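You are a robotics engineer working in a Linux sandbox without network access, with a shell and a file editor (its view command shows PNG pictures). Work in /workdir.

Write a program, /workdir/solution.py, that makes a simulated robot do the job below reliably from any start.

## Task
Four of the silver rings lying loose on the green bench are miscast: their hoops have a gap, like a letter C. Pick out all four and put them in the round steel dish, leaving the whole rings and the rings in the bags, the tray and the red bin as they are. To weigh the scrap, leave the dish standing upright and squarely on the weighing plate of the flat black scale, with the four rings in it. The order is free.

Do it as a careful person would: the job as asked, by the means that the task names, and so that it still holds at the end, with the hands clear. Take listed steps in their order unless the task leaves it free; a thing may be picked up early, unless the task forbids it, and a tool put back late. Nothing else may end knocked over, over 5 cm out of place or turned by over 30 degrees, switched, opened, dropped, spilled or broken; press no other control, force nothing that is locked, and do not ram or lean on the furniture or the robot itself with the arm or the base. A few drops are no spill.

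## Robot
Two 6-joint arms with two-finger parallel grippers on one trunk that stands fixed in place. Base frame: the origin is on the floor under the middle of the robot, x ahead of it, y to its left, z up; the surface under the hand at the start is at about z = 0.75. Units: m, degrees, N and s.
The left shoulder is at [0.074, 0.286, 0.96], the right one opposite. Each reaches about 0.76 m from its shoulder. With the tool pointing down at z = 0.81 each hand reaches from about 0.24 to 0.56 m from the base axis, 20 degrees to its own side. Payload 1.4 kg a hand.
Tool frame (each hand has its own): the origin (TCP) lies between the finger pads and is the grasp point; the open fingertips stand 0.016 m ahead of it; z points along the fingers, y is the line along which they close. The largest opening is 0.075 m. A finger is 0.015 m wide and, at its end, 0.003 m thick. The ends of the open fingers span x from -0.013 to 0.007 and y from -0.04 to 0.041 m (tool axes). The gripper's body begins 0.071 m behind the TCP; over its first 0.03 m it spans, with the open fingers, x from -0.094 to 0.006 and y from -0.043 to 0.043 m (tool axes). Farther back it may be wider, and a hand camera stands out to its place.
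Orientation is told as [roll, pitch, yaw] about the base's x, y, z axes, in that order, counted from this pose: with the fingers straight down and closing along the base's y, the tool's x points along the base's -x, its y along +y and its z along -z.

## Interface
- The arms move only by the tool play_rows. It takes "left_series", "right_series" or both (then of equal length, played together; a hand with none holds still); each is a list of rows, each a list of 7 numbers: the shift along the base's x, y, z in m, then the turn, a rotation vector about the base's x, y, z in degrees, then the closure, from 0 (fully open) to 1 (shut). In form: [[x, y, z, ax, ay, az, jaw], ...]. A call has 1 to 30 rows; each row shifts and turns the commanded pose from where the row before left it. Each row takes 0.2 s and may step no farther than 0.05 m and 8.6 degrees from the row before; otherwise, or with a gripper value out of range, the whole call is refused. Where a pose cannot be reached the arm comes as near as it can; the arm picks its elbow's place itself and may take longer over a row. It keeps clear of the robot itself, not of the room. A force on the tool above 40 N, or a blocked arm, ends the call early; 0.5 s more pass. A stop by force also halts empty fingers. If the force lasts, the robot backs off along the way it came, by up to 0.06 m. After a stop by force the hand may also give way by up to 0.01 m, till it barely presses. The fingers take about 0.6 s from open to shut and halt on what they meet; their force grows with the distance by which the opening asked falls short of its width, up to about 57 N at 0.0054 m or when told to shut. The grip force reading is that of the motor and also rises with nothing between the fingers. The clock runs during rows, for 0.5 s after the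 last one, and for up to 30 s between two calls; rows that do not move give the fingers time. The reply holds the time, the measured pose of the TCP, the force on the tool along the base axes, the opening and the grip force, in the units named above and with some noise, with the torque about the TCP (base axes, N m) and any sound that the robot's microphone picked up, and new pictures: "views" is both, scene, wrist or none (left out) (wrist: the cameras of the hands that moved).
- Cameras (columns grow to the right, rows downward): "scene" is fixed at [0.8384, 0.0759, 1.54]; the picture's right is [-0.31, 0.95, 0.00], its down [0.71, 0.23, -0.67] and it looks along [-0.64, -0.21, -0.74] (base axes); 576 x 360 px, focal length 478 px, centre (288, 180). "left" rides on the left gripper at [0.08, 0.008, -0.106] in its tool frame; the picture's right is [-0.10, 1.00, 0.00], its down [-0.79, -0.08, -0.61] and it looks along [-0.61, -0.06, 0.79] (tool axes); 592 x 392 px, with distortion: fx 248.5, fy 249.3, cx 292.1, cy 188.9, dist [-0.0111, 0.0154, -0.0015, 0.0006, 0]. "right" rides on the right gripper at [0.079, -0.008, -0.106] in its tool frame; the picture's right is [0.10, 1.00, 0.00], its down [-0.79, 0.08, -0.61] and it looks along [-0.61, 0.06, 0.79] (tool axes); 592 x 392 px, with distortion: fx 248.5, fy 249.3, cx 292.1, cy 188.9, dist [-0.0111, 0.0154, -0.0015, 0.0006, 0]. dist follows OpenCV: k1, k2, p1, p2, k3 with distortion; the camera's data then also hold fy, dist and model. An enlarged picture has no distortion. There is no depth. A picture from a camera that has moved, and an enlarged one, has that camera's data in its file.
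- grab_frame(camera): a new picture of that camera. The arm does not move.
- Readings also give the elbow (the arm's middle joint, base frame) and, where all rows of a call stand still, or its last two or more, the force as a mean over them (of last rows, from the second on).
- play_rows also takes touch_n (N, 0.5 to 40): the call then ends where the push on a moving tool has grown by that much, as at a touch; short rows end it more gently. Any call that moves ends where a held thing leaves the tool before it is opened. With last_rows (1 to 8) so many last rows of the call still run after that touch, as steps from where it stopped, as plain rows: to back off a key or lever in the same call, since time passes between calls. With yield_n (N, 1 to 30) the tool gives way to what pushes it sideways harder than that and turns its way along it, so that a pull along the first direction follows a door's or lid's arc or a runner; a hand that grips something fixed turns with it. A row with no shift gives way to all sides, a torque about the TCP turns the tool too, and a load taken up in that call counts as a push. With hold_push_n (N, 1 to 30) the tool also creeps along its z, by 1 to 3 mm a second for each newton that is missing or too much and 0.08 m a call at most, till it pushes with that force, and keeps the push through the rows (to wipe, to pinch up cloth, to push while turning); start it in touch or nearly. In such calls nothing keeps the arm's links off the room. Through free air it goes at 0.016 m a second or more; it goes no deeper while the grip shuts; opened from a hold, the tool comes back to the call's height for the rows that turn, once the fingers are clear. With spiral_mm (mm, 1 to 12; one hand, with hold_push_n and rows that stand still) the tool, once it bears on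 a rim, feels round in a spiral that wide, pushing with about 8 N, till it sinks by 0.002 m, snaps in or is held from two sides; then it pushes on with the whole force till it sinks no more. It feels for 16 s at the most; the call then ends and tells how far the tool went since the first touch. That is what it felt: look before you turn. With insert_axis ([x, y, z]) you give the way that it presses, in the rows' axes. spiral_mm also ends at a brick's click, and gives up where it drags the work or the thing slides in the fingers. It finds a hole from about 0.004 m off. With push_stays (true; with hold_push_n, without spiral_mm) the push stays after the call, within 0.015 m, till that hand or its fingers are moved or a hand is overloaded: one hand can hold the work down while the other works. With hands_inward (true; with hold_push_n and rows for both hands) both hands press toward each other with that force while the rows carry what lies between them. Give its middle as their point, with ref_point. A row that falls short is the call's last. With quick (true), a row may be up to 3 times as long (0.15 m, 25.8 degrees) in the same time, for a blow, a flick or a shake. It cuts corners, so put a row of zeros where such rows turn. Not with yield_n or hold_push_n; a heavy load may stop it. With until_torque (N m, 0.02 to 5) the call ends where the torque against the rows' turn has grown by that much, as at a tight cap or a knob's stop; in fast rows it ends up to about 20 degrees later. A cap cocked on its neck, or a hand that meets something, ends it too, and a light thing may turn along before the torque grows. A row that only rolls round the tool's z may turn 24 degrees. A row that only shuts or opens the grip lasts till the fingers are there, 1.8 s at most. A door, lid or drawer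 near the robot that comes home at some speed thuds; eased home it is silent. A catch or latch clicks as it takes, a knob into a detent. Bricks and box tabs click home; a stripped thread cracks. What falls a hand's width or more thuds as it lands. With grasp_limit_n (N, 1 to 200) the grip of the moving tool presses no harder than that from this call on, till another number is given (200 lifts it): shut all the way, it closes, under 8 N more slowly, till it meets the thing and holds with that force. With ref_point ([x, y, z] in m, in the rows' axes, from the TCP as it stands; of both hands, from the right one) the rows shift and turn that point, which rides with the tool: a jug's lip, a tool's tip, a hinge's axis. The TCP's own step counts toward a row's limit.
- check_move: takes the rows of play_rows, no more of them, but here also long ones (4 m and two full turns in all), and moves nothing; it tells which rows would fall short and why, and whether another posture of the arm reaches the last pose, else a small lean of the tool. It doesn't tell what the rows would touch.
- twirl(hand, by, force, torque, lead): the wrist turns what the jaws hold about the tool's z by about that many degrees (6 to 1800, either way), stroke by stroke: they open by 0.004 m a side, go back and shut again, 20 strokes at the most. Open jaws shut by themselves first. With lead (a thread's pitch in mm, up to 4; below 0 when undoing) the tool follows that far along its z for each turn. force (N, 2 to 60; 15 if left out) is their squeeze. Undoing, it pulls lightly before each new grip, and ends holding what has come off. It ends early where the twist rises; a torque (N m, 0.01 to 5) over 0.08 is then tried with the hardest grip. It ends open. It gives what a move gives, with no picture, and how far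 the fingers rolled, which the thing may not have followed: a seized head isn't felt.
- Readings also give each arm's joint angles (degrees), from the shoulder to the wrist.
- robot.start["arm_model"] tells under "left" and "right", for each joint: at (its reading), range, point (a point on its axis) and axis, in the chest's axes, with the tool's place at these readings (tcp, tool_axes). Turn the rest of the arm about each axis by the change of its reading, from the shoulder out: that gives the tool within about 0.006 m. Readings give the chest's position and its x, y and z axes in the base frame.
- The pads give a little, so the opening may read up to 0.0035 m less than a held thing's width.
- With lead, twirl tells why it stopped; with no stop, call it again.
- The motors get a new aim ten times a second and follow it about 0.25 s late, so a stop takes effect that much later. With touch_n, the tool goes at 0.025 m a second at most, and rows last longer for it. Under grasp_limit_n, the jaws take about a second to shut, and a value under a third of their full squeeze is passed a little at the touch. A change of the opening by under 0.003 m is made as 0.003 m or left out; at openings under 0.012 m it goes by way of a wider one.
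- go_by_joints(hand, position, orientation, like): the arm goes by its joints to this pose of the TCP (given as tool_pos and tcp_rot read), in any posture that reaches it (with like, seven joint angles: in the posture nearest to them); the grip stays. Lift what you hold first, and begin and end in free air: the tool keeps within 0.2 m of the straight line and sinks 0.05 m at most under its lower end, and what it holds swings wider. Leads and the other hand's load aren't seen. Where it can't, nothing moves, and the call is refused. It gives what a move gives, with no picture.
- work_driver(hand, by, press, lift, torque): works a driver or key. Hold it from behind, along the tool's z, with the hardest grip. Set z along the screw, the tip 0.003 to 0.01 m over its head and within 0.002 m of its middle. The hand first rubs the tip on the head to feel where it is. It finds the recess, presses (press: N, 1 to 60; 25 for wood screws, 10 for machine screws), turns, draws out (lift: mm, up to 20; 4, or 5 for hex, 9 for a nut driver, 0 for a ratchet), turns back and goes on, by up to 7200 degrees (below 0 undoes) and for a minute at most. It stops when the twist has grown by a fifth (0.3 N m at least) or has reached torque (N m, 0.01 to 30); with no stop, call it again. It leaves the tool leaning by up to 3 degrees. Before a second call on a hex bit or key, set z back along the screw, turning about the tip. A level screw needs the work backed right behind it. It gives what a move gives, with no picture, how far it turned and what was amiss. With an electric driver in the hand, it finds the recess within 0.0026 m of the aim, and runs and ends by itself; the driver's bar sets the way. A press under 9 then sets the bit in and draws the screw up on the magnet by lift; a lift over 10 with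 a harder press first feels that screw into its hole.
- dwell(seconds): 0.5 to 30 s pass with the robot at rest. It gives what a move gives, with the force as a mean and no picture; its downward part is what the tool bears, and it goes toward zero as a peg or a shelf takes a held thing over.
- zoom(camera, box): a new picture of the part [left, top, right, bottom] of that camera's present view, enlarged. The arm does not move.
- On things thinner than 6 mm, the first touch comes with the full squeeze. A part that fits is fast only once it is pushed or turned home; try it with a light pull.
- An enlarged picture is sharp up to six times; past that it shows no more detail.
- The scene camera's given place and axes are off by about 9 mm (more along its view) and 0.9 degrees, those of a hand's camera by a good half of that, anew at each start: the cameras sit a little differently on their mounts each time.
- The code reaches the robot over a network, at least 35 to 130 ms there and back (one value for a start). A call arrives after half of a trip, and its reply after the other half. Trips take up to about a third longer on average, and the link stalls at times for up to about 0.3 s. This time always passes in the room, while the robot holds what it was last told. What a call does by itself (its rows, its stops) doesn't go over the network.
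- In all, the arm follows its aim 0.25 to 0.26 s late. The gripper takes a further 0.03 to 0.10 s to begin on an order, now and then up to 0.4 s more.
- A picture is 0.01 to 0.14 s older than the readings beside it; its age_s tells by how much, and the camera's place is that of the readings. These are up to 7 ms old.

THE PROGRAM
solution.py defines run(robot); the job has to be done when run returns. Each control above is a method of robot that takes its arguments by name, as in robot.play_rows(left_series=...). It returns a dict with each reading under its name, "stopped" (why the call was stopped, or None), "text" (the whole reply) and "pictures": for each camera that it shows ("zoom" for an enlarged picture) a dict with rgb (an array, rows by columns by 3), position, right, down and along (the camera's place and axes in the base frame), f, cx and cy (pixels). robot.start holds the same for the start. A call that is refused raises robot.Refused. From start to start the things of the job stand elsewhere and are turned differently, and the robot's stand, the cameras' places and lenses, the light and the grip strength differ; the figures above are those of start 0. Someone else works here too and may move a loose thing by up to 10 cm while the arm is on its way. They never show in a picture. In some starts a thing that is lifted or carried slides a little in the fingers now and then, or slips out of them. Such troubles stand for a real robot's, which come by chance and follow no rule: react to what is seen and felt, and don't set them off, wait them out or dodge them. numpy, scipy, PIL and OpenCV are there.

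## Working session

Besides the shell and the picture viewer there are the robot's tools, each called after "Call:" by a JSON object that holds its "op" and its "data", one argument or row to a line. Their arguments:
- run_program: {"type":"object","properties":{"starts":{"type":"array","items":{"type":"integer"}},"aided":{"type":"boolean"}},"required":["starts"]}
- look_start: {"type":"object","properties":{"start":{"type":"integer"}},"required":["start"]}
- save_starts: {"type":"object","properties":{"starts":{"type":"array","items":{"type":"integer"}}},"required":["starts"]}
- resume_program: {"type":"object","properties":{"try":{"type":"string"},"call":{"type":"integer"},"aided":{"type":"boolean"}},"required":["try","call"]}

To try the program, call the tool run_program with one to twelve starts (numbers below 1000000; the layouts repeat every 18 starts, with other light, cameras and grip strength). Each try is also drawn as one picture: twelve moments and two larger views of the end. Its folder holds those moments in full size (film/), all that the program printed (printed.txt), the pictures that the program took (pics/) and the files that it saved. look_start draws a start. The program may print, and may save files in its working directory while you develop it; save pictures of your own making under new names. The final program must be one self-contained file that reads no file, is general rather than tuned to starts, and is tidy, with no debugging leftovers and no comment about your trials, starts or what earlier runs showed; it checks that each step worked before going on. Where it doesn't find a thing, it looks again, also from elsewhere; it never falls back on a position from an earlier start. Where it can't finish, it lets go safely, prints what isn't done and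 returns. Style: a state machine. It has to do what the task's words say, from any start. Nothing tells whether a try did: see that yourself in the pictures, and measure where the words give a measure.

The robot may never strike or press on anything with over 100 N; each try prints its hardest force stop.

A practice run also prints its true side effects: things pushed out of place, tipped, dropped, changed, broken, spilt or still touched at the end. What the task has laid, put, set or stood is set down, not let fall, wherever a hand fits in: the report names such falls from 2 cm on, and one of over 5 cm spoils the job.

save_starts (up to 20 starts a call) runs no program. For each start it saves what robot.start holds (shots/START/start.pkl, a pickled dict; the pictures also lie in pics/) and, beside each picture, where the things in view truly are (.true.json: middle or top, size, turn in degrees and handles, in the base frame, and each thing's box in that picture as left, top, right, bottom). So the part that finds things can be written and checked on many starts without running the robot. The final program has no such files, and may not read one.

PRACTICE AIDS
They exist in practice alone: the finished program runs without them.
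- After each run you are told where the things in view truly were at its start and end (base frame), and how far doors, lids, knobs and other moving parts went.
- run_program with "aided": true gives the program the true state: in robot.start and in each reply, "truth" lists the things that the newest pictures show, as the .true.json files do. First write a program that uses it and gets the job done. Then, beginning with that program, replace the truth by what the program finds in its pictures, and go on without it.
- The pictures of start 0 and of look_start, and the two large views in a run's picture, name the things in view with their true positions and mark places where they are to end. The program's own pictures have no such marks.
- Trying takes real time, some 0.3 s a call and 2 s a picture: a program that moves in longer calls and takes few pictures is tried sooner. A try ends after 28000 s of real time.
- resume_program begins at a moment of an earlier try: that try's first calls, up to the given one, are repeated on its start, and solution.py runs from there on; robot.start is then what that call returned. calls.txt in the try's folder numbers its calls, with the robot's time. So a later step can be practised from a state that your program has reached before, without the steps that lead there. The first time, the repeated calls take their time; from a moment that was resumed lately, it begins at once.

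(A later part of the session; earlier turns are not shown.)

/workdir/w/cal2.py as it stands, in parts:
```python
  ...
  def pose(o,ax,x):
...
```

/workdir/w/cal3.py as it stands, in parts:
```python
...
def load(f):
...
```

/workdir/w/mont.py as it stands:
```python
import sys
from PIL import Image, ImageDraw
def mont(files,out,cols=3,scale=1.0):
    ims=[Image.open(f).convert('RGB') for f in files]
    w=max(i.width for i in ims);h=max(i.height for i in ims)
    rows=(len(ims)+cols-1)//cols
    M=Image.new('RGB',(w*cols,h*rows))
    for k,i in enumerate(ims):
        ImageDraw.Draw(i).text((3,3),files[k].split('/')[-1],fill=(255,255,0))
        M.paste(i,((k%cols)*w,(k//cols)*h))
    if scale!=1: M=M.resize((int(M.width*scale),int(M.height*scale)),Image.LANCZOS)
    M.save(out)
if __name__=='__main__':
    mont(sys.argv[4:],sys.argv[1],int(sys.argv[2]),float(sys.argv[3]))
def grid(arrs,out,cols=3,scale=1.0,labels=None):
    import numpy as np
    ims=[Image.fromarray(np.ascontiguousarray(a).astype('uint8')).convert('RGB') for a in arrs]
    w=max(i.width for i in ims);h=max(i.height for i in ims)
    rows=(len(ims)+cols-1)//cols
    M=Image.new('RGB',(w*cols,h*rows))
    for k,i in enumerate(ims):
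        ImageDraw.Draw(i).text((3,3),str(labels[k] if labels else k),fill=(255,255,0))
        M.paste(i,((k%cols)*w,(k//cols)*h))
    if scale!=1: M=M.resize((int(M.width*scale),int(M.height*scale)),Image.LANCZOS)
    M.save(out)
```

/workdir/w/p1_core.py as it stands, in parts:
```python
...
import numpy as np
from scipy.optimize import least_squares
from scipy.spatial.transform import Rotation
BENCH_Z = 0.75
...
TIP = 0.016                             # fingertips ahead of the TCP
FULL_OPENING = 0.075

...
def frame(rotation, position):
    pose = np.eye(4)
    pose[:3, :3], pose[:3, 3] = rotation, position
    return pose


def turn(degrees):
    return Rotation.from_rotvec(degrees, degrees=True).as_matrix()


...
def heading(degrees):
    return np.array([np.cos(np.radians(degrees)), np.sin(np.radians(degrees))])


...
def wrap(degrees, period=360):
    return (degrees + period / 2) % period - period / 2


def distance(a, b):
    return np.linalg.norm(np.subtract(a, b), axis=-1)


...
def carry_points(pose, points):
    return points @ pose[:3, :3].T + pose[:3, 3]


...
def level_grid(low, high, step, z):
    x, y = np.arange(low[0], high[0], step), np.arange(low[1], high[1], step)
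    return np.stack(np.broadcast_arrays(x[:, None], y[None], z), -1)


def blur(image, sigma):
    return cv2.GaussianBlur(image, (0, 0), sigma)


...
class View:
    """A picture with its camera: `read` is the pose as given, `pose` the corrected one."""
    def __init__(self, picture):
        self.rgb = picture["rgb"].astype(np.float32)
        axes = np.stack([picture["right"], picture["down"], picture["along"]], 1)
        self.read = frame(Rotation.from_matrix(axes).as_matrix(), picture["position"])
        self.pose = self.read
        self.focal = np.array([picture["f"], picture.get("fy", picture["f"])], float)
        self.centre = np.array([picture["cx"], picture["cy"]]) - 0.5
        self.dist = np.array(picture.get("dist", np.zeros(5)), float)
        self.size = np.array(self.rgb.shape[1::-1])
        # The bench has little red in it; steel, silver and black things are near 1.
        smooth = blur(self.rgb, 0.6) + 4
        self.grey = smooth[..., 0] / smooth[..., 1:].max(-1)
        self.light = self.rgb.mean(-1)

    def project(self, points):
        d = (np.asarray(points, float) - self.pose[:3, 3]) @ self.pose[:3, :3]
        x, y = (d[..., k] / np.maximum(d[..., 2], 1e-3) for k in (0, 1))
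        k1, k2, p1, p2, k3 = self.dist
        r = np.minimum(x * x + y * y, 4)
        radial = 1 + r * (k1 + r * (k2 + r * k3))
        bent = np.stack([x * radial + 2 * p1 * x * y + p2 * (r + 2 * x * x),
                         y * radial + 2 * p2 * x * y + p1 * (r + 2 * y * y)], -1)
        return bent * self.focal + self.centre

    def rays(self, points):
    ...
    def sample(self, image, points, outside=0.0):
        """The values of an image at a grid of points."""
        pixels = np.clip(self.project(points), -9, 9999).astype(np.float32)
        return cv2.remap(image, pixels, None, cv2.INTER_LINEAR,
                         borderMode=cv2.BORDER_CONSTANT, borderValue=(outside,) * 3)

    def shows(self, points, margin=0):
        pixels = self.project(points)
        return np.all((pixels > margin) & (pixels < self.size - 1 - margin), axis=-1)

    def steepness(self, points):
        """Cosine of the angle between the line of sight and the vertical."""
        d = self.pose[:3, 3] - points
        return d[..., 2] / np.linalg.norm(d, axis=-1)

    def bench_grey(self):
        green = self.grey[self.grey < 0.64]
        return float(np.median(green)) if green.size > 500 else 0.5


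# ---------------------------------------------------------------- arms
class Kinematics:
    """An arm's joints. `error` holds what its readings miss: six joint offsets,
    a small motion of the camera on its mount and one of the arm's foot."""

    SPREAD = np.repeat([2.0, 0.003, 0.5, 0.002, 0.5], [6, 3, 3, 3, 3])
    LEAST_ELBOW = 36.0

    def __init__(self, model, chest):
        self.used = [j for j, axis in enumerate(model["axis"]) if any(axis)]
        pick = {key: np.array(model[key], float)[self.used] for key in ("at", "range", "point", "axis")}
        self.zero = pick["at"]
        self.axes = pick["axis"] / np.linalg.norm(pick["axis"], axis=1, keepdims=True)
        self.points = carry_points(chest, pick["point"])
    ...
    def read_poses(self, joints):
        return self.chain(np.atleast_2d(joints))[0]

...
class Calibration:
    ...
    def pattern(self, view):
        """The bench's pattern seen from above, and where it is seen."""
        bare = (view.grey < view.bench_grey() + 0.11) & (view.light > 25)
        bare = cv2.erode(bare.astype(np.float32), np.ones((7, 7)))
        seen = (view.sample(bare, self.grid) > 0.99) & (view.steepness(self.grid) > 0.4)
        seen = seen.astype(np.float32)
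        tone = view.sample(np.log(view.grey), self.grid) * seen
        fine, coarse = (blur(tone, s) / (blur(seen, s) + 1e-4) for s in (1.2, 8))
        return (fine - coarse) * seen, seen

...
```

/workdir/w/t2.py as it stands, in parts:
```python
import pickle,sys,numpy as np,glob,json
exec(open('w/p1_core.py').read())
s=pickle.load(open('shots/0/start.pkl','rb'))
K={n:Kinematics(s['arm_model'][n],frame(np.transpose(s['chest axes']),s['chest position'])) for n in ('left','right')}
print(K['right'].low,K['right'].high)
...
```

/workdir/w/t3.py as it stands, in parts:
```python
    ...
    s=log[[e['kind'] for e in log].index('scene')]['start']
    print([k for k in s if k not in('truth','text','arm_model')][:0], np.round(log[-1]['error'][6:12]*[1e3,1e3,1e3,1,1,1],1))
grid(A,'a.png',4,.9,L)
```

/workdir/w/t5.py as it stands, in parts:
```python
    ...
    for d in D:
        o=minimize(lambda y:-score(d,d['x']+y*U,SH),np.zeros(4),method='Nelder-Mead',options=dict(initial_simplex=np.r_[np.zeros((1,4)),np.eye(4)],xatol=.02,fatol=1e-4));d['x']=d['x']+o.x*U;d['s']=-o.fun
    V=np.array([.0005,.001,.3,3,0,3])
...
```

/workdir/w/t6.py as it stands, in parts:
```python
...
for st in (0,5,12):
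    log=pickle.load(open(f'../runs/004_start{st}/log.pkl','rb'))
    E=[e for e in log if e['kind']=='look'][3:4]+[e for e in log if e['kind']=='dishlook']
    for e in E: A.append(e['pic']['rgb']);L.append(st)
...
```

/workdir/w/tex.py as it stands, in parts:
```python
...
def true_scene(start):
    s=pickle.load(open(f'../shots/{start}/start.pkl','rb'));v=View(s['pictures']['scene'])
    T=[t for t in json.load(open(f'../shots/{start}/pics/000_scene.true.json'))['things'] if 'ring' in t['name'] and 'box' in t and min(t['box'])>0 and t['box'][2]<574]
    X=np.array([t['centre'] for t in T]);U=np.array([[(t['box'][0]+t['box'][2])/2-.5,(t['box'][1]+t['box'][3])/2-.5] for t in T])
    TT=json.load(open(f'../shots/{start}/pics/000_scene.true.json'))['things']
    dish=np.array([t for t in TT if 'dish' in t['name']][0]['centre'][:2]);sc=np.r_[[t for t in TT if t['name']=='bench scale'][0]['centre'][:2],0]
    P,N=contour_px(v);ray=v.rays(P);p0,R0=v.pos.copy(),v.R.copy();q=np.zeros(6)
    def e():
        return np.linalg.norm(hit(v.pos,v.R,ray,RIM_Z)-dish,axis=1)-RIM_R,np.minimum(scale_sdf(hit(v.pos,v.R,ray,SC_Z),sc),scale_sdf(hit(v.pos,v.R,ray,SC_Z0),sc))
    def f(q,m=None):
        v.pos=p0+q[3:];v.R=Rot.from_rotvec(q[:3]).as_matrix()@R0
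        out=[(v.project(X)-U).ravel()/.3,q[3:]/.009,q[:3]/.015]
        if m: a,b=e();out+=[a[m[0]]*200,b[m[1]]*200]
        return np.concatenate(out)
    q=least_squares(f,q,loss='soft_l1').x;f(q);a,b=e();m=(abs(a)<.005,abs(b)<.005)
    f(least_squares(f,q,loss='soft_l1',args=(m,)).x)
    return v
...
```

View /workdir/w/a.png

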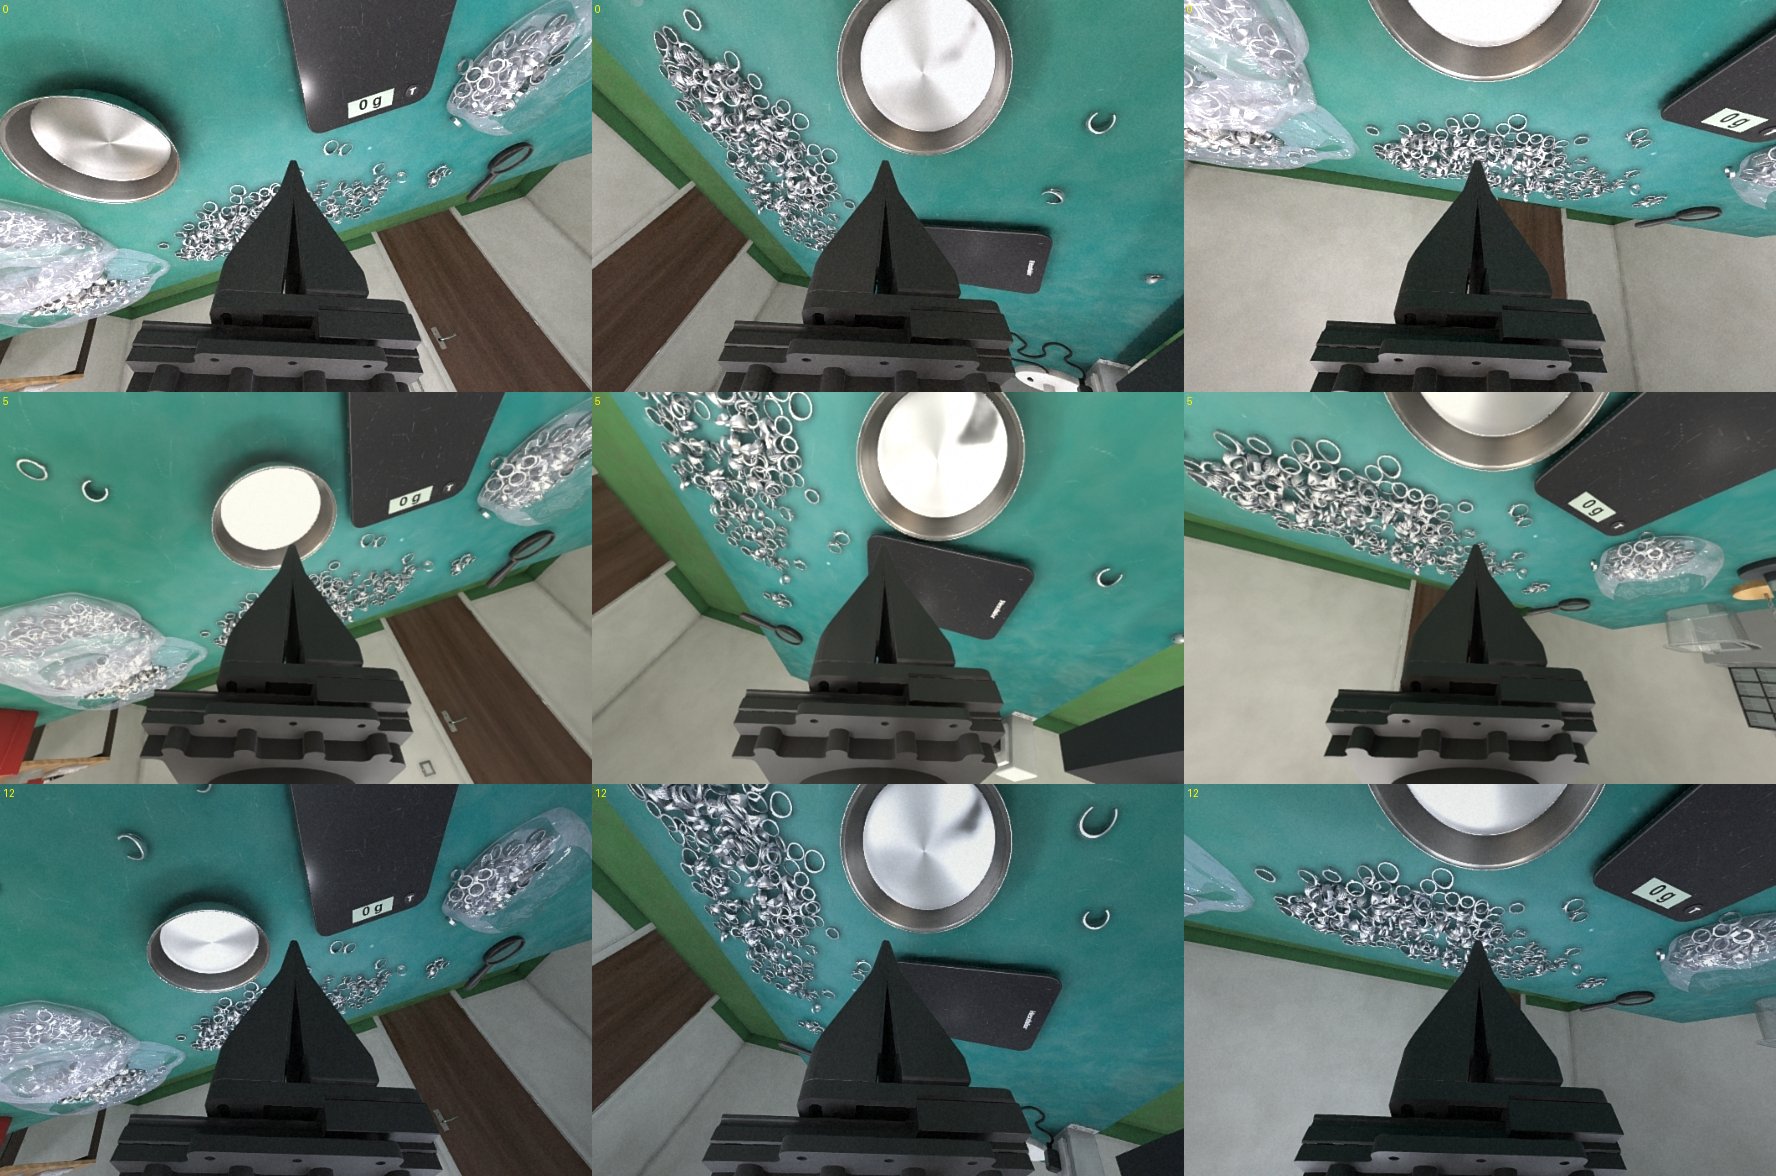

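```bash
cd /workdir/w; python3 - <<'E'
s=open('p1_core.py').read()
s=s.replace('''        self.light = self.rgb.mean(-1)
''','''        self.light = self.rgb.mean(-1)
        green = self.grey[self.grey < 0.64]
        self.bench_grey = float(np.median(green)) if green.size > 500 else 0.5
        self.metal = np.clip((self.grey - self.bench_grey) / 0.4, 0, 1)
        self.clear = np.ones_like(self.light)

    def hide(self, points):
        """Marks the part of the picture that a body with these corners covers."""
        hull = cv2.convexHull(np.round(self.project(points)).astype(np.int32))
        cv2.fillConvexPoly(self.clear, hull, 0)
        cv2.polylines(self.clear, [hull], True, 0, 14)
''')
s=s.replace('''    def shows(self, points, margin=0):
        pixels = self.project(points)
        return np.all((pixels > margin) & (pixels < self.size - 1 - margin), axis=-1)
''','''    def shows(self, points):
        return self.sample(self.clear, points) > 0.99
''')
s=s.replace('''
    def bench_grey(self):
        green = self.grey[self.grey < 0.64]
        return float(np.median(green)) if green.size > 500 else 0.5
''','')
s=s.replace('view.bench_grey()','view.bench_grey')
s=s.replace('''    SPREAD = np.repeat([2.0, 0.003, 0.5, 0.002, 0.5], [6, 3, 3, 3, 3])''','''    SPREAD = np.repeat([2.0, 0.003, 0.5, 0.003, 0.8], [6, 3, 3, 3, 3])''')
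s=s.replace("from scipy.optimize import least_squares","from scipy.optimize import least_squares, minimize")
open('p1_core.py','w').write(s)
E
cat > p2_vision.py <<'E'


# ---------------------------------------------------------------- things

def disc(size):
    return cv2.getStructuringElement(cv2.MORPH_ELLIPSE, (size, size))


def level(xy, z):
    """Points of the level z with these x and y."""
    xy = np.asarray(xy, float)
    return np.concatenate([xy, np.broadcast_to(z, xy.shape[:-1])[..., None]], -1)


def ring_spots(view):
    """Where a view shows something of metal, of a ring's size, alone on the bench."""
    grid = level_grid(*WORK_AREA, 0.001, Ring.MIDDLE_Z)
    metal = view.sample(view.metal, grid, 1.0)
    broad = cv2.morphologyEx(metal, cv2.MORPH_OPEN, disc(15))
    unseen = ~view.shows(grid) | (view.steepness(grid) < 0.6)
    covered = cv2.dilate(((broad > 0.25) | unseen).astype(np.uint8), disc(5)) > 0
    fine = np.where(covered, 0, metal - broad)
    blobs = cv2.morphologyEx((fine > 0.22).astype(np.uint8), cv2.MORPH_CLOSE, disc(7))
    near_unseen = cv2.dilate(unseen.astype(np.uint8), disc(9)) > 0
    count, labels = cv2.connectedComponents(blobs)
    spots = []
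    for label in range(1, count):
        blob = labels == label
        middle, radius = cv2.minEnclosingCircle(np.argwhere(blob).astype(np.float32))
        if 5 < radius < 18 and fine[blob].max() > 0.4 and fine[blob].sum() > 12 and not near_unseen[blob].any():
            spots.append(grid[0, 0, :2] + 0.001 * np.array(middle))
    return spots


class Ring:
    """A ring lying flat, fitted by its upper edge. `yaw` points from its gap to its head."""

    MIDDLE_Z = BENCH_Z + 0.006
    HEIGHT = 0.014
    END = 136.5

    def __init__(self, view, near):
        middle = level(near, self.MIDDLE_Z)
        self.view = view
        pixels = view.focal[0] / view.rays(middle)[2]
        rough, self.ridge = (blur(view.metal, s * pixels) - blur(view.metal, 3.7 * s * pixels) for s in (7e-4, 4e-4))
        shifts = level_grid((-0.012, -0.012), (0.0125, 0.0125), 0.001, 0.0).reshape(-1, 3)
        moves = view.project(middle + shifts) - view.project(middle)
        hoop = np.linspace(-self.END, self.END, 28)
        guesses = []
        for yaw in range(0, 360, 12):
            for radius in (0.008, 0.009, 0.0105):
                curves = view.project(self.edge([*near, yaw, radius], hoop)) + moves[:, None]
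                scores = cv2.remap(rough, curves.astype(np.float32), None, cv2.INTER_LINEAR).mean(1)
                guesses.append((scores.max(), *(near + shifts[scores.argmax(), :2]), yaw, radius))
        self.fit, place = max((self.polish(guess[1:]) for guess in sorted(guesses)[-3:]), key=lambda r: r[0])
        self.xy, self.yaw, self.radius = place[:2], place[2], place[3]
        self.gap = self.widest_gap()

    @staticmethod
    def edge(place, angles):
        x, y, yaw, radius = place
        cos, sin = heading(angles)
        half_width = 0.0018 + 0.0049 * ((1 + cos) / 2) ** 3.3
        axes = turn([0, 0, yaw]) @ turn([0, -13, 0])
        return np.stack([radius * cos, radius * sin, half_width], -1) @ axes.T + [x, y, BENCH_Z + 0.004]

    def polish(self, guess):
        hoop = np.linspace(-self.END, self.END, 50)
        beyond = np.outer([-1, 1], self.END + np.arange(4, 21, 4)).ravel()
        weights = np.r_[np.full(len(hoop), 1 / len(hoop)), np.full(len(beyond), -0.3 / len(beyond))]
        unit = np.array([0.0007, 0.0007, 8, 0.0005])

        def misfit(x):
            return -self.view.sample(self.ridge, self.edge(guess + x * unit, np.r_[hoop, beyond])[None])[0] @ weights

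        best = minimize(misfit, np.zeros(4), method="Nelder-Mead",
                        options={"initial_simplex": np.eye(5, 4), "xatol": 0.05})
        return -best.fun, guess + best.x * unit

    def widest_gap(self):
        """The widest fan of rays from the ring's middle that cross no metal edge, in degrees."""
        rays = heading(np.arange(0, 360, 3)).T[:, None] * np.arange(0.002, self.radius + 0.005, 0.0003)[:, None]
        crossed = self.view.sample(self.ridge, level(self.xy + rays, BENCH_Z + 0.004)).max(1)
        free = crossed < 0.4 * np.median(crossed)
        walls = np.flatnonzero(~np.r_[free, free])
        return 3 * (np.diff(walls).max() - 1)

    @property
    def miscast(self):
        return self.fit > 0.22 and self.gap > 25 and 0.007 < self.radius < 0.012


class Outline:
    """A thing that is found by its outline; `place` is its x, y and yaw."""

    def __init__(self, place):
        self.place = np.array(place, float)
        self.support = 0.0

    @property
    def xy(self):
        return self.place[:2]

    def refine(self, views, reaches=(0.012, 0.004, 0.002)):
        """Draws the outline to the edges in the views; `support` is the share of it that they bear out."""
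        for reach in reaches:
            across = np.arange(-reach - 0.001, reach + 0.0011, 0.00025)
            edges, indices = [], []
            for view in views:
                points, normals = self.outline(view)
                probes = points[:, None] + across[:, None] * level(normals, 0.0)[:, None]
                profile = view.sample(self.image(view), probes)
                drop = profile[:, :-8] - profile[:, 8:]
                good = (drop.max(1) > 0.2) & view.shows(probes).all(1) & (view.steepness(points) > 0.55)
                peak = np.maximum(drop[good] - 0.7 * drop[good].max(1, keepdims=True), 0)
                edges.append(points[good, :2] + normals[good] * (peak @ across[4:-4] / peak.sum(1))[:, None])
                indices.append(np.flatnonzero(good))
            edges, indices = np.concatenate(edges), np.concatenate(indices)
            if len(edges) < 10:
                self.support = 0.0
                return self
            before = self.place
            self.place = least_squares(
                lambda place: np.r_[self.outside(edges, place), (place - before) * [0.05, 0.05, 1e-4]],
                before, x_scale=[1, 1, 500], loss="cauchy", f_scale=reach / 4).x
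        self.support = len(set(indices[abs(self.outside(edges, self.place)) < 0.0015])) / len(points)
        return self


class Dish(Outline):
    RIM, FLOOR, HEIGHT = 0.0755, 0.063, 0.042
    FLARE = 15.0

    def __init__(self, xy, base=BENCH_Z):
        super().__init__([*xy, 0.0])
        self.base = base
        self.top = base + self.HEIGHT

    @classmethod
    def find(cls, views, base=BENCH_Z):
        step = 0.002
        grid = level_grid(WORK_AREA[0] - cls.RIM, WORK_AREA[1] + cls.RIM, step, base + cls.HEIGHT)
        radii = step * np.hypot(*np.mgrid[-45:46, -45:46]) - cls.RIM
        bands = [(abs(radii - offset) < 0.004).astype(np.float32) for offset in (-0.005, 0.005)]
        seen = [(view.shows(grid) & (view.steepness(grid) > 0.55)).astype(np.float32) for view in views]
        tone = sum(view.sample(cls.image(view), grid) * mask for view, mask in zip(views, seen)) / (sum(seen) + 1e-3)
        known = np.minimum(sum(seen), 1)
        inner, outer = (cv2.filter2D(image, -1, band / band.sum(), borderType=cv2.BORDER_CONSTANT)
                        for image, band in zip((tone, (1 - tone) * known), bands))
        score = inner * outer
        return cls(grid[np.unravel_index(score.argmax(), score.shape)][:2], base).refine(views)

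    @staticmethod
    def image(view):
        return view.metal

    def outline(self, view):
        normals = heading(np.arange(0, 360, 4)).T
        return level(self.xy + self.RIM * normals, self.top), normals

    def outside(self, xy, place):
        return distance(xy, place[:2]) - self.RIM


class Scale(Outline):
    """Its yaw points toward the end with the display."""

    HALF, CORNER = np.array([0.108, 0.0835]), 0.019
    TOP, SKIRT = BENCH_Z + 0.018, BENCH_Z + 0.006
    PAN_OFFSET, DISPLAY_OFFSET = -0.018, 0.086

    @classmethod
    def find(cls, views):
        step = 0.002
        grid = level_grid(WORK_AREA[0], WORK_AREA[1] + 0.1, step, cls.TOP)
        votes = sum(view.shows(grid) * np.maximum(view.steepness(grid) - 0.5, 0)
                    * (view.sample(view.metal, grid) - 0.6) for view in views)
        dark = sum(view.shows(grid) * np.maximum(view.steepness(grid) - 0.5, 0)
                   * (np.median(view.light) - view.sample(view.light, grid)) for view in views)
        black = cv2.morphologyEx(((votes > 0) & (dark > 0)).astype(np.uint8), cv2.MORPH_OPEN, disc(21))
        found = [cls([0, 0, 0])]
        for contour in cv2.findContours(black, cv2.RETR_EXTERNAL, cv2.CHAIN_APPROX_NONE)[0]:
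            middle, sides, angle = cv2.minAreaRect(np.ascontiguousarray(contour[..., ::-1]))
            if min(sides) * step > cls.HALF[1]:
                for yaw in (angle, angle + 90):
                    scale = cls([*(grid[0, 0, :2] + step * np.array(middle)), yaw])
                    found.append(scale.refine(views, (0.03, 0.012, 0.004, 0.002)))
        return max(found, key=lambda scale: scale.support).face_display(views)

    def face_display(self, views):
        def glow(yaw):
            patch = carry_points(frame(turn([0, 0, yaw]), level(self.xy, self.TOP)),
                                 level_grid((-0.01, -0.02), (0.01, 0.02), 0.002, 0.0) + [self.DISPLAY_OFFSET, 0, 0])
            values = np.concatenate([view.sample(view.light, patch)[view.shows(patch)] for view in views])
            return np.median(values) if values.size else 0.0

        self.place[2] = max(self.place[2], self.place[2] + 180, key=glow)
        return self

    @property
    def pan(self):
        return self.xy + self.PAN_OFFSET * heading(self.place[2])

    @staticmethod
    def image(view):
        return view.metal

    def outline(self, view):
        along = np.linspace(-1, 1, 25)[:, None]
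        sides = np.array([[1, 0], [0, 1], [-1, 0], [0, -1]])
        own = np.concatenate([side * self.HALF + along * side[::-1] * (self.HALF - self.CORNER) for side in sides])
        axes = turn([0, 0, self.place[2]])[:2, :2]
        xy, normals = self.xy + own @ axes.T, np.repeat(sides, len(along), 0) @ axes.T
        facing = np.sum((view.pose[:2, 3] - xy) * normals, 1) > 0
        return level(xy, np.where(facing, self.SKIRT, self.TOP)), normals

    def outside(self, xy, place):
        return np.max(abs((xy - place[:2]) @ turn([0, 0, place[2]])[:2, :2]) - self.HALF, -1)
E
sed -i 's/^FULL_OPENING = 0.075/FULL_OPENING = 0.075\nWORK_AREA = np.array([[0.15, -0.42], [0.72, 0.34]])/' p1_core.py
cat > t7.py <<'E'
import pickle,glob,time
exec(open('p1_core.py').read()+open('p2_vision.py').read())
from mont import grid
np.set_printoptions(precision=1,suppress=True,linewidth=200)
G=np.array([[x,s*y,z] for s in(-1,1) for x,y,z in((.006,.003,.016),(-.006,.003,.016),(.006,.03,-.06),(.006,.06,-.071),(.03,.06,-.1))])
for st in (0,1,5,7,12):
    log=pickle.load(open(f'../runs/004_start{st}/log.pkl','rb'))
    sc=[e for e in log if e['kind']=='scene'][0];T=sc['start']['truth']
    S=View(sc['pic']);S.pose=log[-1]['scene']
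    s=sc['start'];K=Kinematics(s['arm_model']['right'],frame(np.transpose(s['chest axes']),s['chest position']))
    V=[]
    for e in [e for e in log if e['kind']=='look'][:5]:
        v=View(e['pic']);v.hide(carry_points(K.read_poses(e['joints'])[0],G));v.pose=e['pose'];V.append(v)
    rings=np.array([t['centre'][:2] for t in T if t['name'].startswith('misc')])
    print('---',st,(rings*1e3).round().tolist())
    for v in V+[S]:
        t0=time.time();sp=ring_spots(v);print('  ',[('R%d'%distance(p,rings).argmin() if distance(p,rings).min()<.018 else (p*1e3).round().tolist()) for p in sp],'%.2f'%(time.time()-t0))
    td=[t for t in T if 'dish' in t['name']][0]['centre'][:2];ts=[t for t in T if t['name']=='bench scale'][0]['centre'][:2]
    for vs in (V+[S],[S],V[2:3],V[3:4]):
        t0=time.time();d=Dish.find(vs);s=Scale.find(vs)
        print('  dish',(d.xy-td)*1e3,'%.2f'%d.support,'scale',(s.xy-ts)*1e3,'%.1f %.2f'%(wrap(s.place[2]),s.support),'%.2f'%(time.time()-t0))
    out=[]
    for e in log:
        if e['kind']=='zoom' and e['thing']!='dish':
            v=View(e['pic']);v.pose=e['pose'];c=np.array(e['thing']['centre']);t0=time.time()
            r=Ring(v,c[:2]);out.append('%s a%.0f f%.2f g%d y%.0f %s'%(e['thing']['name'][:4],np.degrees(np.arccos(v.steepness(c))),r.fit,r.gap,wrap(r.yaw-e['thing']['yaw']),'C' if r.miscast else 'O'))
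    print(' | '.join(out),time.time()-t0)
E
time python3 t7.py
```

```text
--- 0 [[192.0, -124.0], [306.0, -158.0], [328.0, -62.0], [194.0, 93.0]]
   ['R0', [340.0, -294.0]] 0.83
   ['R3', 'R2', [588.0, 22.0], [606.0, 46.0]] 0.21
   ['R0', 'R0', 'R3', 'R1', [343.0, -301.0]] 0.17
   [[522.0, 202.0], [586.0, 18.0], [613.0, 34.0]] 0.16
   ['R1', [344.0, -304.0]] 0.17
   ['R3', 'R1', 'R2', [344.0, -302.0]] 0.19
  dish [ 4.4 -5. ] 0.88 scale [ 5.1 -5.8] -0.4 0.91 1.02
  dish [ 2.6 -4.4] 0.98 scale [-21.4 -29.1] -90.2 0.46 0.32
  dish [-159.5  304.5] 0.00 scale [-15.1 -27. ] 89.5 0.37 0.32
  dish [ 6.9 -7.1] 0.88 scale [29.1 18.6] 90.1 0.43 0.36
misc a14 f0.40 g84 y0 C | misc a29 f0.44 g81 y-2 C | misc a14 f0.43 g81 y-1 C | misc a33 f0.39 g81 y-0 C | misc a14 f0.40 g81 y-0 C | misc a44 f0.35 g78 y-1 C | misc a14 f0.42 g81 y1 C | slim a14 f0.37 g0 y-102 O | misc a33 f0.41 g78 y-0 C | smal a53 f0.34 g51 y14 C 0.11739492416381836
--- 1 [[411.0, -54.0], [355.0, 91.0], [388.0, -102.0], [230.0, 73.0]]
   [[417.0, -233.0]] 0.24
   ['R3', 'R2', 'R0'] 0.15
   ['R1', [438.0, -240.0]] 0.14
   ['R2', 'R0', [440.0, -241.0]] 0.14
   ['R2', 'R0'] 0.14
   ['R2', 'R2', [445.0, -242.0]] 0.14
  dish [0.2 6.5] 1.00 scale [-61.8   5.9] -179.6 0.39 0.95
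  dish [0.7 6.8] 0.91 scale [-337.  -127.1] 1.0 0.15 0.34
  dish [-336.9  253.5] 0.00 scale [-530. -130.] 0.0 0.00 0.24
  dish [-47.5 201.3] 0.10 scale [-4.9  7.5] 0.8 0.48 0.31
misc a14 f0.40 g81 y1 C | misc a38 f0.39 g81 y1 C | misc a48 f0.13 g144 y-42 O | misc a34 f0.43 g81 y0 C | misc a14 f0.43 g81 y-0 C | misc a25 f0.41 g81 y1 C | misc a14 f0.44 g72 y-0 C | misc a34 f0.43 g81 y2 C | slim a14 f0.36 g0 y59 O | misc a42 f0.37 g78 y2 C | smal a51 f0.34 g126 y128 O 0.20519375801086426
--- 5 [[422.0, -219.0], [274.0, -52.0], [298.0, 45.0], [176.0, 114.0]]
   [[386.0, -246.0], 'R0'] 0.22
   ['R3', 'R1'] 0.18
   ['R3', 'R1', 'R2', [385.0, -244.0], 'R0'] 0.18
   [[389.0, -243.0], 'R0'] 0.17
   [] 0.14
   ['R2', [387.0, -246.0], 'R0', [645.0, 106.0], [648.0, -76.0], [714.0, 169.0]] 0.14
  dish [-6.1  6.5] 1.00 scale [-7.   7.4] -0.9 0.84 0.90
  dish [-5.7  3. ] 0.74 scale [-8.  -0.6] 0.4 0.66 0.37
  dish [-180.5  181.5] 0.00 scale [-63.  -22.6] 90.3 0.20 0.24
  dish [-3.3  4.5] 0.78 scale [-7.1  5.7] 0.6 0.46 0.26
misc a13 f0.41 g84 y2 C | slim a6 f0.37 g0 y-139 O | misc a12 f0.42 g81 y0 C | misc a13 f0.40 g78 y1 C | misc a35 f0.27 g0 y2 O | misc a13 f0.32 g0 y2 O | slim a13 f0.36 g0 y57 O | misc a22 f0.42 g81 y2 C | smal a48 f0.35 g45 y-17 C 0.11836457252502441
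--- 7 [[446.0, -125.0], [450.0, -58.0], [440.0, 66.0], [235.0, 74.0]]
   [[409.0, -214.0]] 0.16
   ['R3', 'R2', 'R0', 'R1'] 0.15
   [] 0.15
   [[436.0, -199.0], 'R2', 'R0', 'R1'] 0.15
   ['R0', 'R1'] 0.15
   ['R2', [436.0, -198.0], 'R0', 'R1', [602.0, 313.0], [676.0, 127.0], [695.0, 149.0]] 0.17
  dish [-5.8  0.7] 0.96 scale [-5.4  0.1] -0.4 0.74 0.88
  dish [-6.6  1.4] 0.83 scale [-13.2  -1.1] 0.2 0.67 0.25
  dish [-328.2  148.9] 0.00 scale [-530. -180.] 0.0 0.00 0.19
  dish [-4.1 -0.6] 0.58 scale [-5.3  2.9] 0.0 0.37 0.27
misc a15 f0.38 g81 y-0 C | misc a25 f0.39 g81 y-1 C | misc a26 f0.42 g81 y-0 C | misc a22 f0.40 g81 y0 C | misc a49 f0.21 g150 y-154 O | slim a42 f0.25 g6 y-57 O | misc a15 f0.37 g81 y1 C | misc a45 f0.36 g78 y0 C | slim a16 f0.35 g0 y-86 O | misc a26 f0.40 g78 y-1 C | smal a63 f0.13 g57 y160 O 0.13219666481018066
--- 12 [[307.0, -205.0], [367.0, -75.0], [398.0, -159.0], [239.0, -97.0]]
   ['R0', [391.0, -294.0], 'R2'] 0.24
   ['R1'] 0.14
   ['R3', 'R0', [394.0, -300.0], 'R2'] 0.15
   ['R2', [640.0, 24.0]] 0.15
   ['R0', 'R1', 'R2'] 0.18
   ['R0', 'R1', [399.0, -298.0], 'R2', [637.0, 27.0], [657.0, 49.0]] 0.20
  dish [4.5 1.9] 0.93 scale [4.  1.2] 0.3 0.71 1.10
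  dish [7.9 1.6] 0.78 scale [4.6 1.2] 0.3 0.70 0.33
  dish [-213.5  237.5] 0.00 scale [-480.  -80.] 0.0 0.00 0.23
  dish [ -5.1 213.6] 0.19 scale [3.  0.4] 0.3 0.55 0.31
misc a11 f0.41 g81 y1 C | misc a30 f0.43 g81 y-2 C | misc a12 f0.45 g81 y-1 C | misc a20 f0.45 g81 y-0 C | misc a12 f0.45 g81 y-0 C | misc a26 f0.46 g81 y-1 C | misc a12 f0.42 g84 y-1 C | misc a34 f0.46 g78 y-2 C | slim a13 f0.39 g0 y60 O | misc a46 f0.43 g75 y-1 C | smal a47 f0.25 g54 y-12 C 0.1330265998840332
real	0m25.667s
user	0m23.631s
sys	0m2.595s
```

```bash
cd /workdir/w; python3 - <<'E'
s=open('p2_vision.py').read()
a=s.index('    def widest_gap');b=s.index('class Outline')
s=s[:a]+'''    def is_open(self):
        """Whether silver is met all along the fitted hoop, and none on the way out through its gap."""
        silver = blur(self.view.grey, 3e-4 * self.pixels) - self.view.bench_grey
        hoop = self.view.sample(silver, self.edge(self.place, np.linspace(-125, 125, 40))[None])[0]
        fan = heading(self.yaw + 180 + np.arange(-24, 25, 3)).T[:, None] * np.arange(0, self.radius + 0.005, 3e-4)[:, None]
        gap = self.view.sample(silver, level(self.xy + fan, BENCH_Z + 0.004), 1.0).max(1)
        self.dbg = np.array([np.median(hoop), np.percentile(hoop, 8) / np.median(hoop), np.median(gap) / np.median(hoop)])
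        return np.percentile(hoop, 8) > 0.7 * np.median(hoop) > np.median(gap)


'''+s[b:]
s=s.replace('''        pixels = view.focal[0] / view.rays(middle)[2]
        rough, self.ridge = (blur(view.metal, s * pixels) - blur(view.metal, 3.7 * s * pixels) for s in (7e-4, 4e-4))
''','''        self.pixels = view.focal[0] / view.rays(middle)[2]
        rough, self.ridge = (blur(view.metal, s) - blur(view.metal, 3.7 * s) for s in self.pixels * np.array([7e-4, 4e-4]))
''')
s=s.replace('''        self.fit, place = max((self.polish(guess[1:]) for guess in sorted(guesses)[-3:]), key=lambda r: r[0])
        self.xy, self.yaw, self.radius = place[:2], place[2], place[3]
        self.gap = self.widest_gap()
''','''        self.fit, self.place = max((self.polish(guess[1:]) for guess in sorted(guesses)[-3:]), key=lambda r: r[0])
        self.xy, self.yaw, self.radius = self.place[:2], self.place[2], self.place[3]
        self.miscast = self.is_open() and self.fit > 0.2 and 0.007 < self.radius < 0.012
''')
a=s.index('class Outline');
s=s[:a]+'''class Outline:
    """A thing that is found by its outline; `place` is its x, y and yaw."""

    def __init__(self, place, base=BENCH_Z):
        self.place = np.array(place, float)
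        self.base, self.top = base, base + self.HEIGHT
        self.support = 0.0

    @property
    def xy(self):
        return self.place[:2]

    def find(self, views):
        """Searches the whole work area for the outline, with metal inside and bench outside of it."""
        step, half = 0.002, 0.15
        grid = level_grid(WORK_AREA[0] - 0.02, WORK_AREA[1] + 0.08, step, self.top)
        seen = [view.shows(grid) * np.clip(view.steepness(grid) - 0.5, 0, 0.1) * 10 for view in views]
        tone = sum(view.sample(view.metal, grid) * weight for view, weight in zip(views, seen)) / (sum(seen) + 1e-3)
        evidence = (tone, (1 - tone) * np.minimum(sum(seen), 1))
        around = level_grid((-half, -half), (half + step / 2,) * 2, step, 0.0)[..., :2]
        scores = []
        for yaw in self.YAWS:
            bands = (abs(self.outside(around, [0, 0, yaw]) - offset) < 0.005 for offset in (-0.006, 0.006))
            inner, outer = (cv2.filter2D(image, -1, band / band.sum(), borderType=cv2.BORDER_CONSTANT)
                            for image, band in zip(evidence, bands))
            scores.append(inner * outer)
        k, i, j = np.unravel_index(np.argmax(scores), np.shape(scores))
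        self.place = np.array([*grid[i, j, :2], self.YAWS[k]])
        return self.refine(views)

    def refine(self, views):
        """Draws the outline to the edges in the views; `support` is the share of it that they bear out."""
        self.support = 0.0
        for reach in (0.012, 0.004, 0.002):
            edges, indices = map(np.concatenate, zip(*(self.edges(view, reach) for view in views)))
            if len(edges) < 10:
                return self
            before = self.place
            self.place = least_squares(
                lambda place: np.r_[self.outside(edges, place), (place - before) * [0.05, 0.05, 1e-4]],
                before, x_scale=[1, 1, 500], loss="cauchy", f_scale=reach / 4).x
        self.support = len(set(indices[abs(self.outside(edges, self.place)) < 0.0015])) / self.POINTS
        return self

    def edges(self, view, reach):
        points, normals = self.outline(view)
        across = np.arange(-reach - 0.001, reach + 0.0011, 0.00025)
        probes = points[:, None] + across[:, None] * level(normals, 0.0)[:, None]
        profile = view.sample(view.metal, probes)
        drop = profile[:, :-8] - profile[:, 8:]
        good = (drop.max(1) > 0.2) & view.shows(probes).all(1) & (view.steepness(points) > 0.55)
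        peak = np.maximum(drop[good] - 0.7 * drop[good].max(1, keepdims=True), 0)
        return points[good, :2] + normals[good] * (peak @ across[4:-4] / peak.sum(1))[:, None], np.flatnonzero(good)


class Dish(Outline):
    RIM, FLOOR, HEIGHT, FLARE = 0.0755, 0.063, 0.042, 15.0
    POINTS, YAWS = 90, [0]

    def outline(self, view):
        normals = heading(np.arange(self.POINTS) * 360 / self.POINTS).T
        return level(self.xy + self.RIM * normals, self.top), normals

    def outside(self, xy, place):
        return distance(xy, place[:2]) - self.RIM


class Scale(Outline):
    """Its yaw points toward the end with the display."""

    HALF, CORNER, HEIGHT, SKIRT = np.array([0.108, 0.0835]), 0.019, 0.018, 0.006
    PAN_OFFSET, DISPLAY_OFFSET = -0.018, 0.086
    POINTS, YAWS = 100, range(0, 180, 6)

    @property
    def pan(self):
        return self.xy + self.PAN_OFFSET * heading(self.place[2])

    def find(self, views):
        def glow(yaw):
            patch = level_grid((-0.01, -0.02), (0.01, 0.02), 0.002, 0.0) + [self.DISPLAY_OFFSET, 0, 0]
            patch = carry_points(frame(turn([0, 0, yaw]), level(self.xy, self.top)), patch)
            values = np.concatenate([view.sample(view.light, patch)[view.shows(patch)] for view in views])
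            return np.median(values) if values.size else 100.0

        super().find(views)
        self.place[2] = max(self.place[2], self.place[2] + 180, key=glow)
        return self

    def outline(self, view):
        along = np.linspace(-1, 1, self.POINTS // 4)[:, None]
        sides = np.array([[1, 0], [0, 1], [-1, 0], [0, -1]])
        own = np.concatenate([side * self.HALF + along * side[::-1] * (self.HALF - self.CORNER) for side in sides])
        axes = turn([0, 0, self.place[2]])[:2, :2]
        xy, normals = self.xy + own @ axes.T, np.repeat(sides, len(along), 0) @ axes.T
        facing = np.sum((view.pose[:2, 3] - xy) * normals, 1) > 0
        return level(xy, np.where(facing, self.base + self.SKIRT, self.top)), normals

    def outside(self, xy, place):
        return np.max(abs((xy - place[:2]) @ turn([0, 0, place[2]])[:2, :2]) - self.HALF, -1)
'''
open('p2_vision.py','w').write(s)
t=open('t7.py').read()
t=t.replace("d=Dish.find(vs);s=Scale.find(vs)","d=Dish([0,0,0]).find(vs);s=Scale([0,0,0]).find(vs)").replace("for v in V+[S]:\n","for v in []:\n").replace("(V+[S],[S],V[2:3],V[3:4])","(V+[S],[S],V)")
t=t.replace("f%.2f g%d y","f%.2f g%s y").replace("r.fit,r.gap","r.fit,(r.dbg*100).astype(int)")
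open('t7.py','w').write(t)
E
time python3 t7.py
```

```text
--- 0 [[192.0, -124.0], [306.0, -158.0], [328.0, -62.0], [194.0, 93.0]]
  dish [ 4.4 -5. ] 0.88 scale [ 5.1 -5.8] -0.4 0.89 3.17
  dish [ 2.6 -4.4] 0.98 scale [-50.   -5.2] -179.9 0.34 2.37
  dish [ 6.5 -6. ] 1.00 scale [ 5.1 -1.9] 0.1 0.67 2.59
misc a14 f0.40 g[44 94 17] y0 C | misc a29 f0.44 g[46 97  0] y-2 C | misc a14 f0.43 g[47 97  3] y-1 C | misc a33 f0.39 g[46 91  9] y-0 C | misc a14 f0.40 g[47 97  8] y-0 C | misc a44 f0.35 g[ 45  70 108] y-1 O | misc a14 f0.42 g[45 92  9] y1 C | slim a14 f0.37 g[ 45  78 100] y-102 O | misc a33 f0.41 g[48 98  2] y-0 C | smal a53 f0.34 g[ 35  73 102] y14 O 0.1111605167388916
--- 1 [[411.0, -54.0], [355.0, 91.0], [388.0, -102.0], [230.0, 73.0]]
  dish [0.2 6.5] 1.00 scale [0.6 6.6] 0.4 0.73 2.33
  dish [0.7 6.8] 0.91 scale [0.3 5.1] 0.3 0.69 1.83
  dish [0.1 6.3] 0.76 scale [-4.9  7.6] 0.9 0.52 2.08
misc a14 f0.40 g[46 93 17] y1 C | misc a38 f0.39 g[45 75 16] y1 C | misc a48 f0.13 g[ 49  84 104] y-42 O | misc a34 f0.43 g[41 97  6] y0 C | misc a14 f0.43 g[43 96  5] y-0 C | misc a25 f0.41 g[46 95 19] y1 C | misc a14 f0.44 g[44 96 -1] y-0 C | misc a34 f0.43 g[44 93 16] y2 C | slim a14 f0.36 g[ 43  79 100] y59 O | misc a42 f0.37 g[48 86 18] y2 C | smal a51 f0.34 g[34 78 98] y128 O 0.13010883331298828
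--- 5 [[422.0, -219.0], [274.0, -52.0], [298.0, 45.0], [176.0, 114.0]]
  dish [-6.1  6.5] 1.00 scale [-7.   7.3] -1.0 0.84 2.22
  dish [-5.7  3.1] 0.74 scale [-8.  -0.6] 0.4 0.66 1.83
  dish [-6.5  6.7] 1.00 scale [-7.1  4.3] 0.5 0.58 2.13
misc a13 f0.41 g[46 94 11] y2 C | slim a6 f0.37 g[ 44  75 101] y-139 O | misc a12 f0.42 g[45 94  3] y0 C | misc a13 f0.40 g[49 98  3] y1 C | misc a35 f0.27 g[51 90 51] y2 C | misc a13 f0.32 g[49 96 72] y2 O | slim a13 f0.36 g[ 46  79 101] y57 O | misc a22 f0.42 g[45 93 10] y2 C | smal a48 f0.35 g[ 37  90 100] y-17 O 0.10853075981140137
--- 7 [[446.0, -125.0], [450.0, -58.0], [440.0, 66.0], [235.0, 74.0]]
  dish [-5.8  0.7] 0.96 scale [-5.4  0.1] -0.4 0.74 2.18
  dish [-6.6  1.4] 0.83 scale [-13.2  -1.1] 0.2 0.66 1.81
  dish [-4.1 -0.3] 0.86 scale [7.3 3.6] 0.1 0.50 2.09
misc a15 f0.38 g[44 95  9] y-0 C | misc a25 f0.39 g[45 86 12] y-1 C | misc a26 f0.42 g[45 91  9] y-0 C | misc a22 f0.40 g[44 93  9] y0 C | misc a49 f0.21 g[ 44  92 115] y-154 O | slim a42 f0.25 g[ 35  -1 140] y-57 O | misc a15 f0.37 g[46 89 22] y1 C | misc a45 f0.36 g[39 80  8] y0 C | slim a16 f0.35 g[ 43  72 103] y-86 O | misc a26 f0.40 g[46 88  9] y-1 C | smal a63 f0.13 g[ 37  90 115] y160 O 0.12721586227416992
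--- 12 [[307.0, -205.0], [367.0, -75.0], [398.0, -159.0], [239.0, -97.0]]
  dish [4.5 1.9] 0.96 scale [4.  1.2] 0.3 0.71 2.16
  dish [7.9 1.6] 0.78 scale [4.5 1.3] 0.3 0.70 1.86
  dish [ 3.5 -0.5] 0.79 scale [2.8 1. ] 0.3 0.53 2.08
misc a11 f0.41 g[36 93 17] y1 C | misc a30 f0.43 g[40 87 10] y-2 C | misc a12 f0.45 g[48 84  2] y-1 C | misc a20 f0.45 g[46 84  7] y-0 C | misc a12 f0.45 g[46 86  8] y-0 C | misc a26 f0.46 g[48 89  4] y-1 C | misc a12 f0.42 g[40 89  9] y-1 C | misc a34 f0.46 g[48 83  4] y-2 C | slim a13 f0.39 g[45 72 99] y60 O | misc a46 f0.43 g[52 89  2] y-1 C | smal a47 f0.25 g[ 32   7 123] y-12 O 0.13425326347351074
real	0m42.218s
user	0m41.017s
sys	0m1.624s
```

```bash
cd /workdir/w; cat > t8.py <<'E'
import pickle,glob,time
exec(open('p1_core.py').read()+open('p2_vision.py').read())
from mont import grid
import matplotlib; matplotlib.use('Agg'); import matplotlib.pyplot as plt
np.set_printoptions(precision=1,suppress=True,linewidth=200)
G=np.array([[x,s*y,z] for s in(-1,1) for x,y,z in((.006,.023,.016),(-.006,.023,.016),(.006,.05,-.06),(.006,.06,-.071),(.03,.06,-.1))])
fig,ax=plt.subplots(2,5,figsize=(18,8))
Scale.SKIRT=Scale.HEIGHT
for n,st in enumerate((0,1,5,7,12)):
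    log=pickle.load(open(f'../runs/004_start{st}/log.pkl','rb'))
    sc=[e for e in log if e['kind']=='scene'][0];T=sc['start']['truth']
    S=View(sc['pic']);S.pose=log[-1]['scene']
    s=sc['start'];K=Kinematics(s['arm_model']['right'],frame(np.transpose(s['chest axes']),s['chest position']))
    V=[]
    for e in [e for e in log if e['kind'] in('look','dishlook') and e['n']]:
        v=View(e['pic']);v.hide(carry_points(K.read_poses(e['joints'])[0],G));v.pose=e['pose'];V.append(v)
    td=np.array([t for t in T if 'dish' in t['name']][0]['centre'][:2]);ts=np.array([t for t in T if t['name']=='bench scale'][0]['centre'][:2])
    d=Dish([*td,0]).refine(V);s=Scale([*(ts+d.xy-td),0])
    for v in V+[S]:
        for k,o in enumerate((s,d)):
            e,i=o.edges(v,.014);P,N=o.outline(v)
            t=((v.pose[:2,3]-e)*N[i]).sum(1)/(v.pose[2,3]-o.top)
            ax[k,n].scatter(t,o.outside(e,o.place)*1e3,s=4,c=[['r','g','m','b'][j//25] if v is not S else 'k' for j in i])
            ax[k,n].set_ylim(-10,14);ax[k,n].grid(True)
plt.tight_layout();plt.savefig('a.png',dpi=80)
E
time python3 t8.py
```

```text
Traceback (most recent call last):
  File "/workdir/w/t8.py", line 4, in <module>
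    import matplotlib; matplotlib.use('Agg'); import matplotlib.pyplot as plt
    ^^^^^^^^^^^^^^^^^
ModuleNotFoundError: No module named 'matplotlib'

real	0m0.714s
user	0m0.765s
sys	0m0.126s
```

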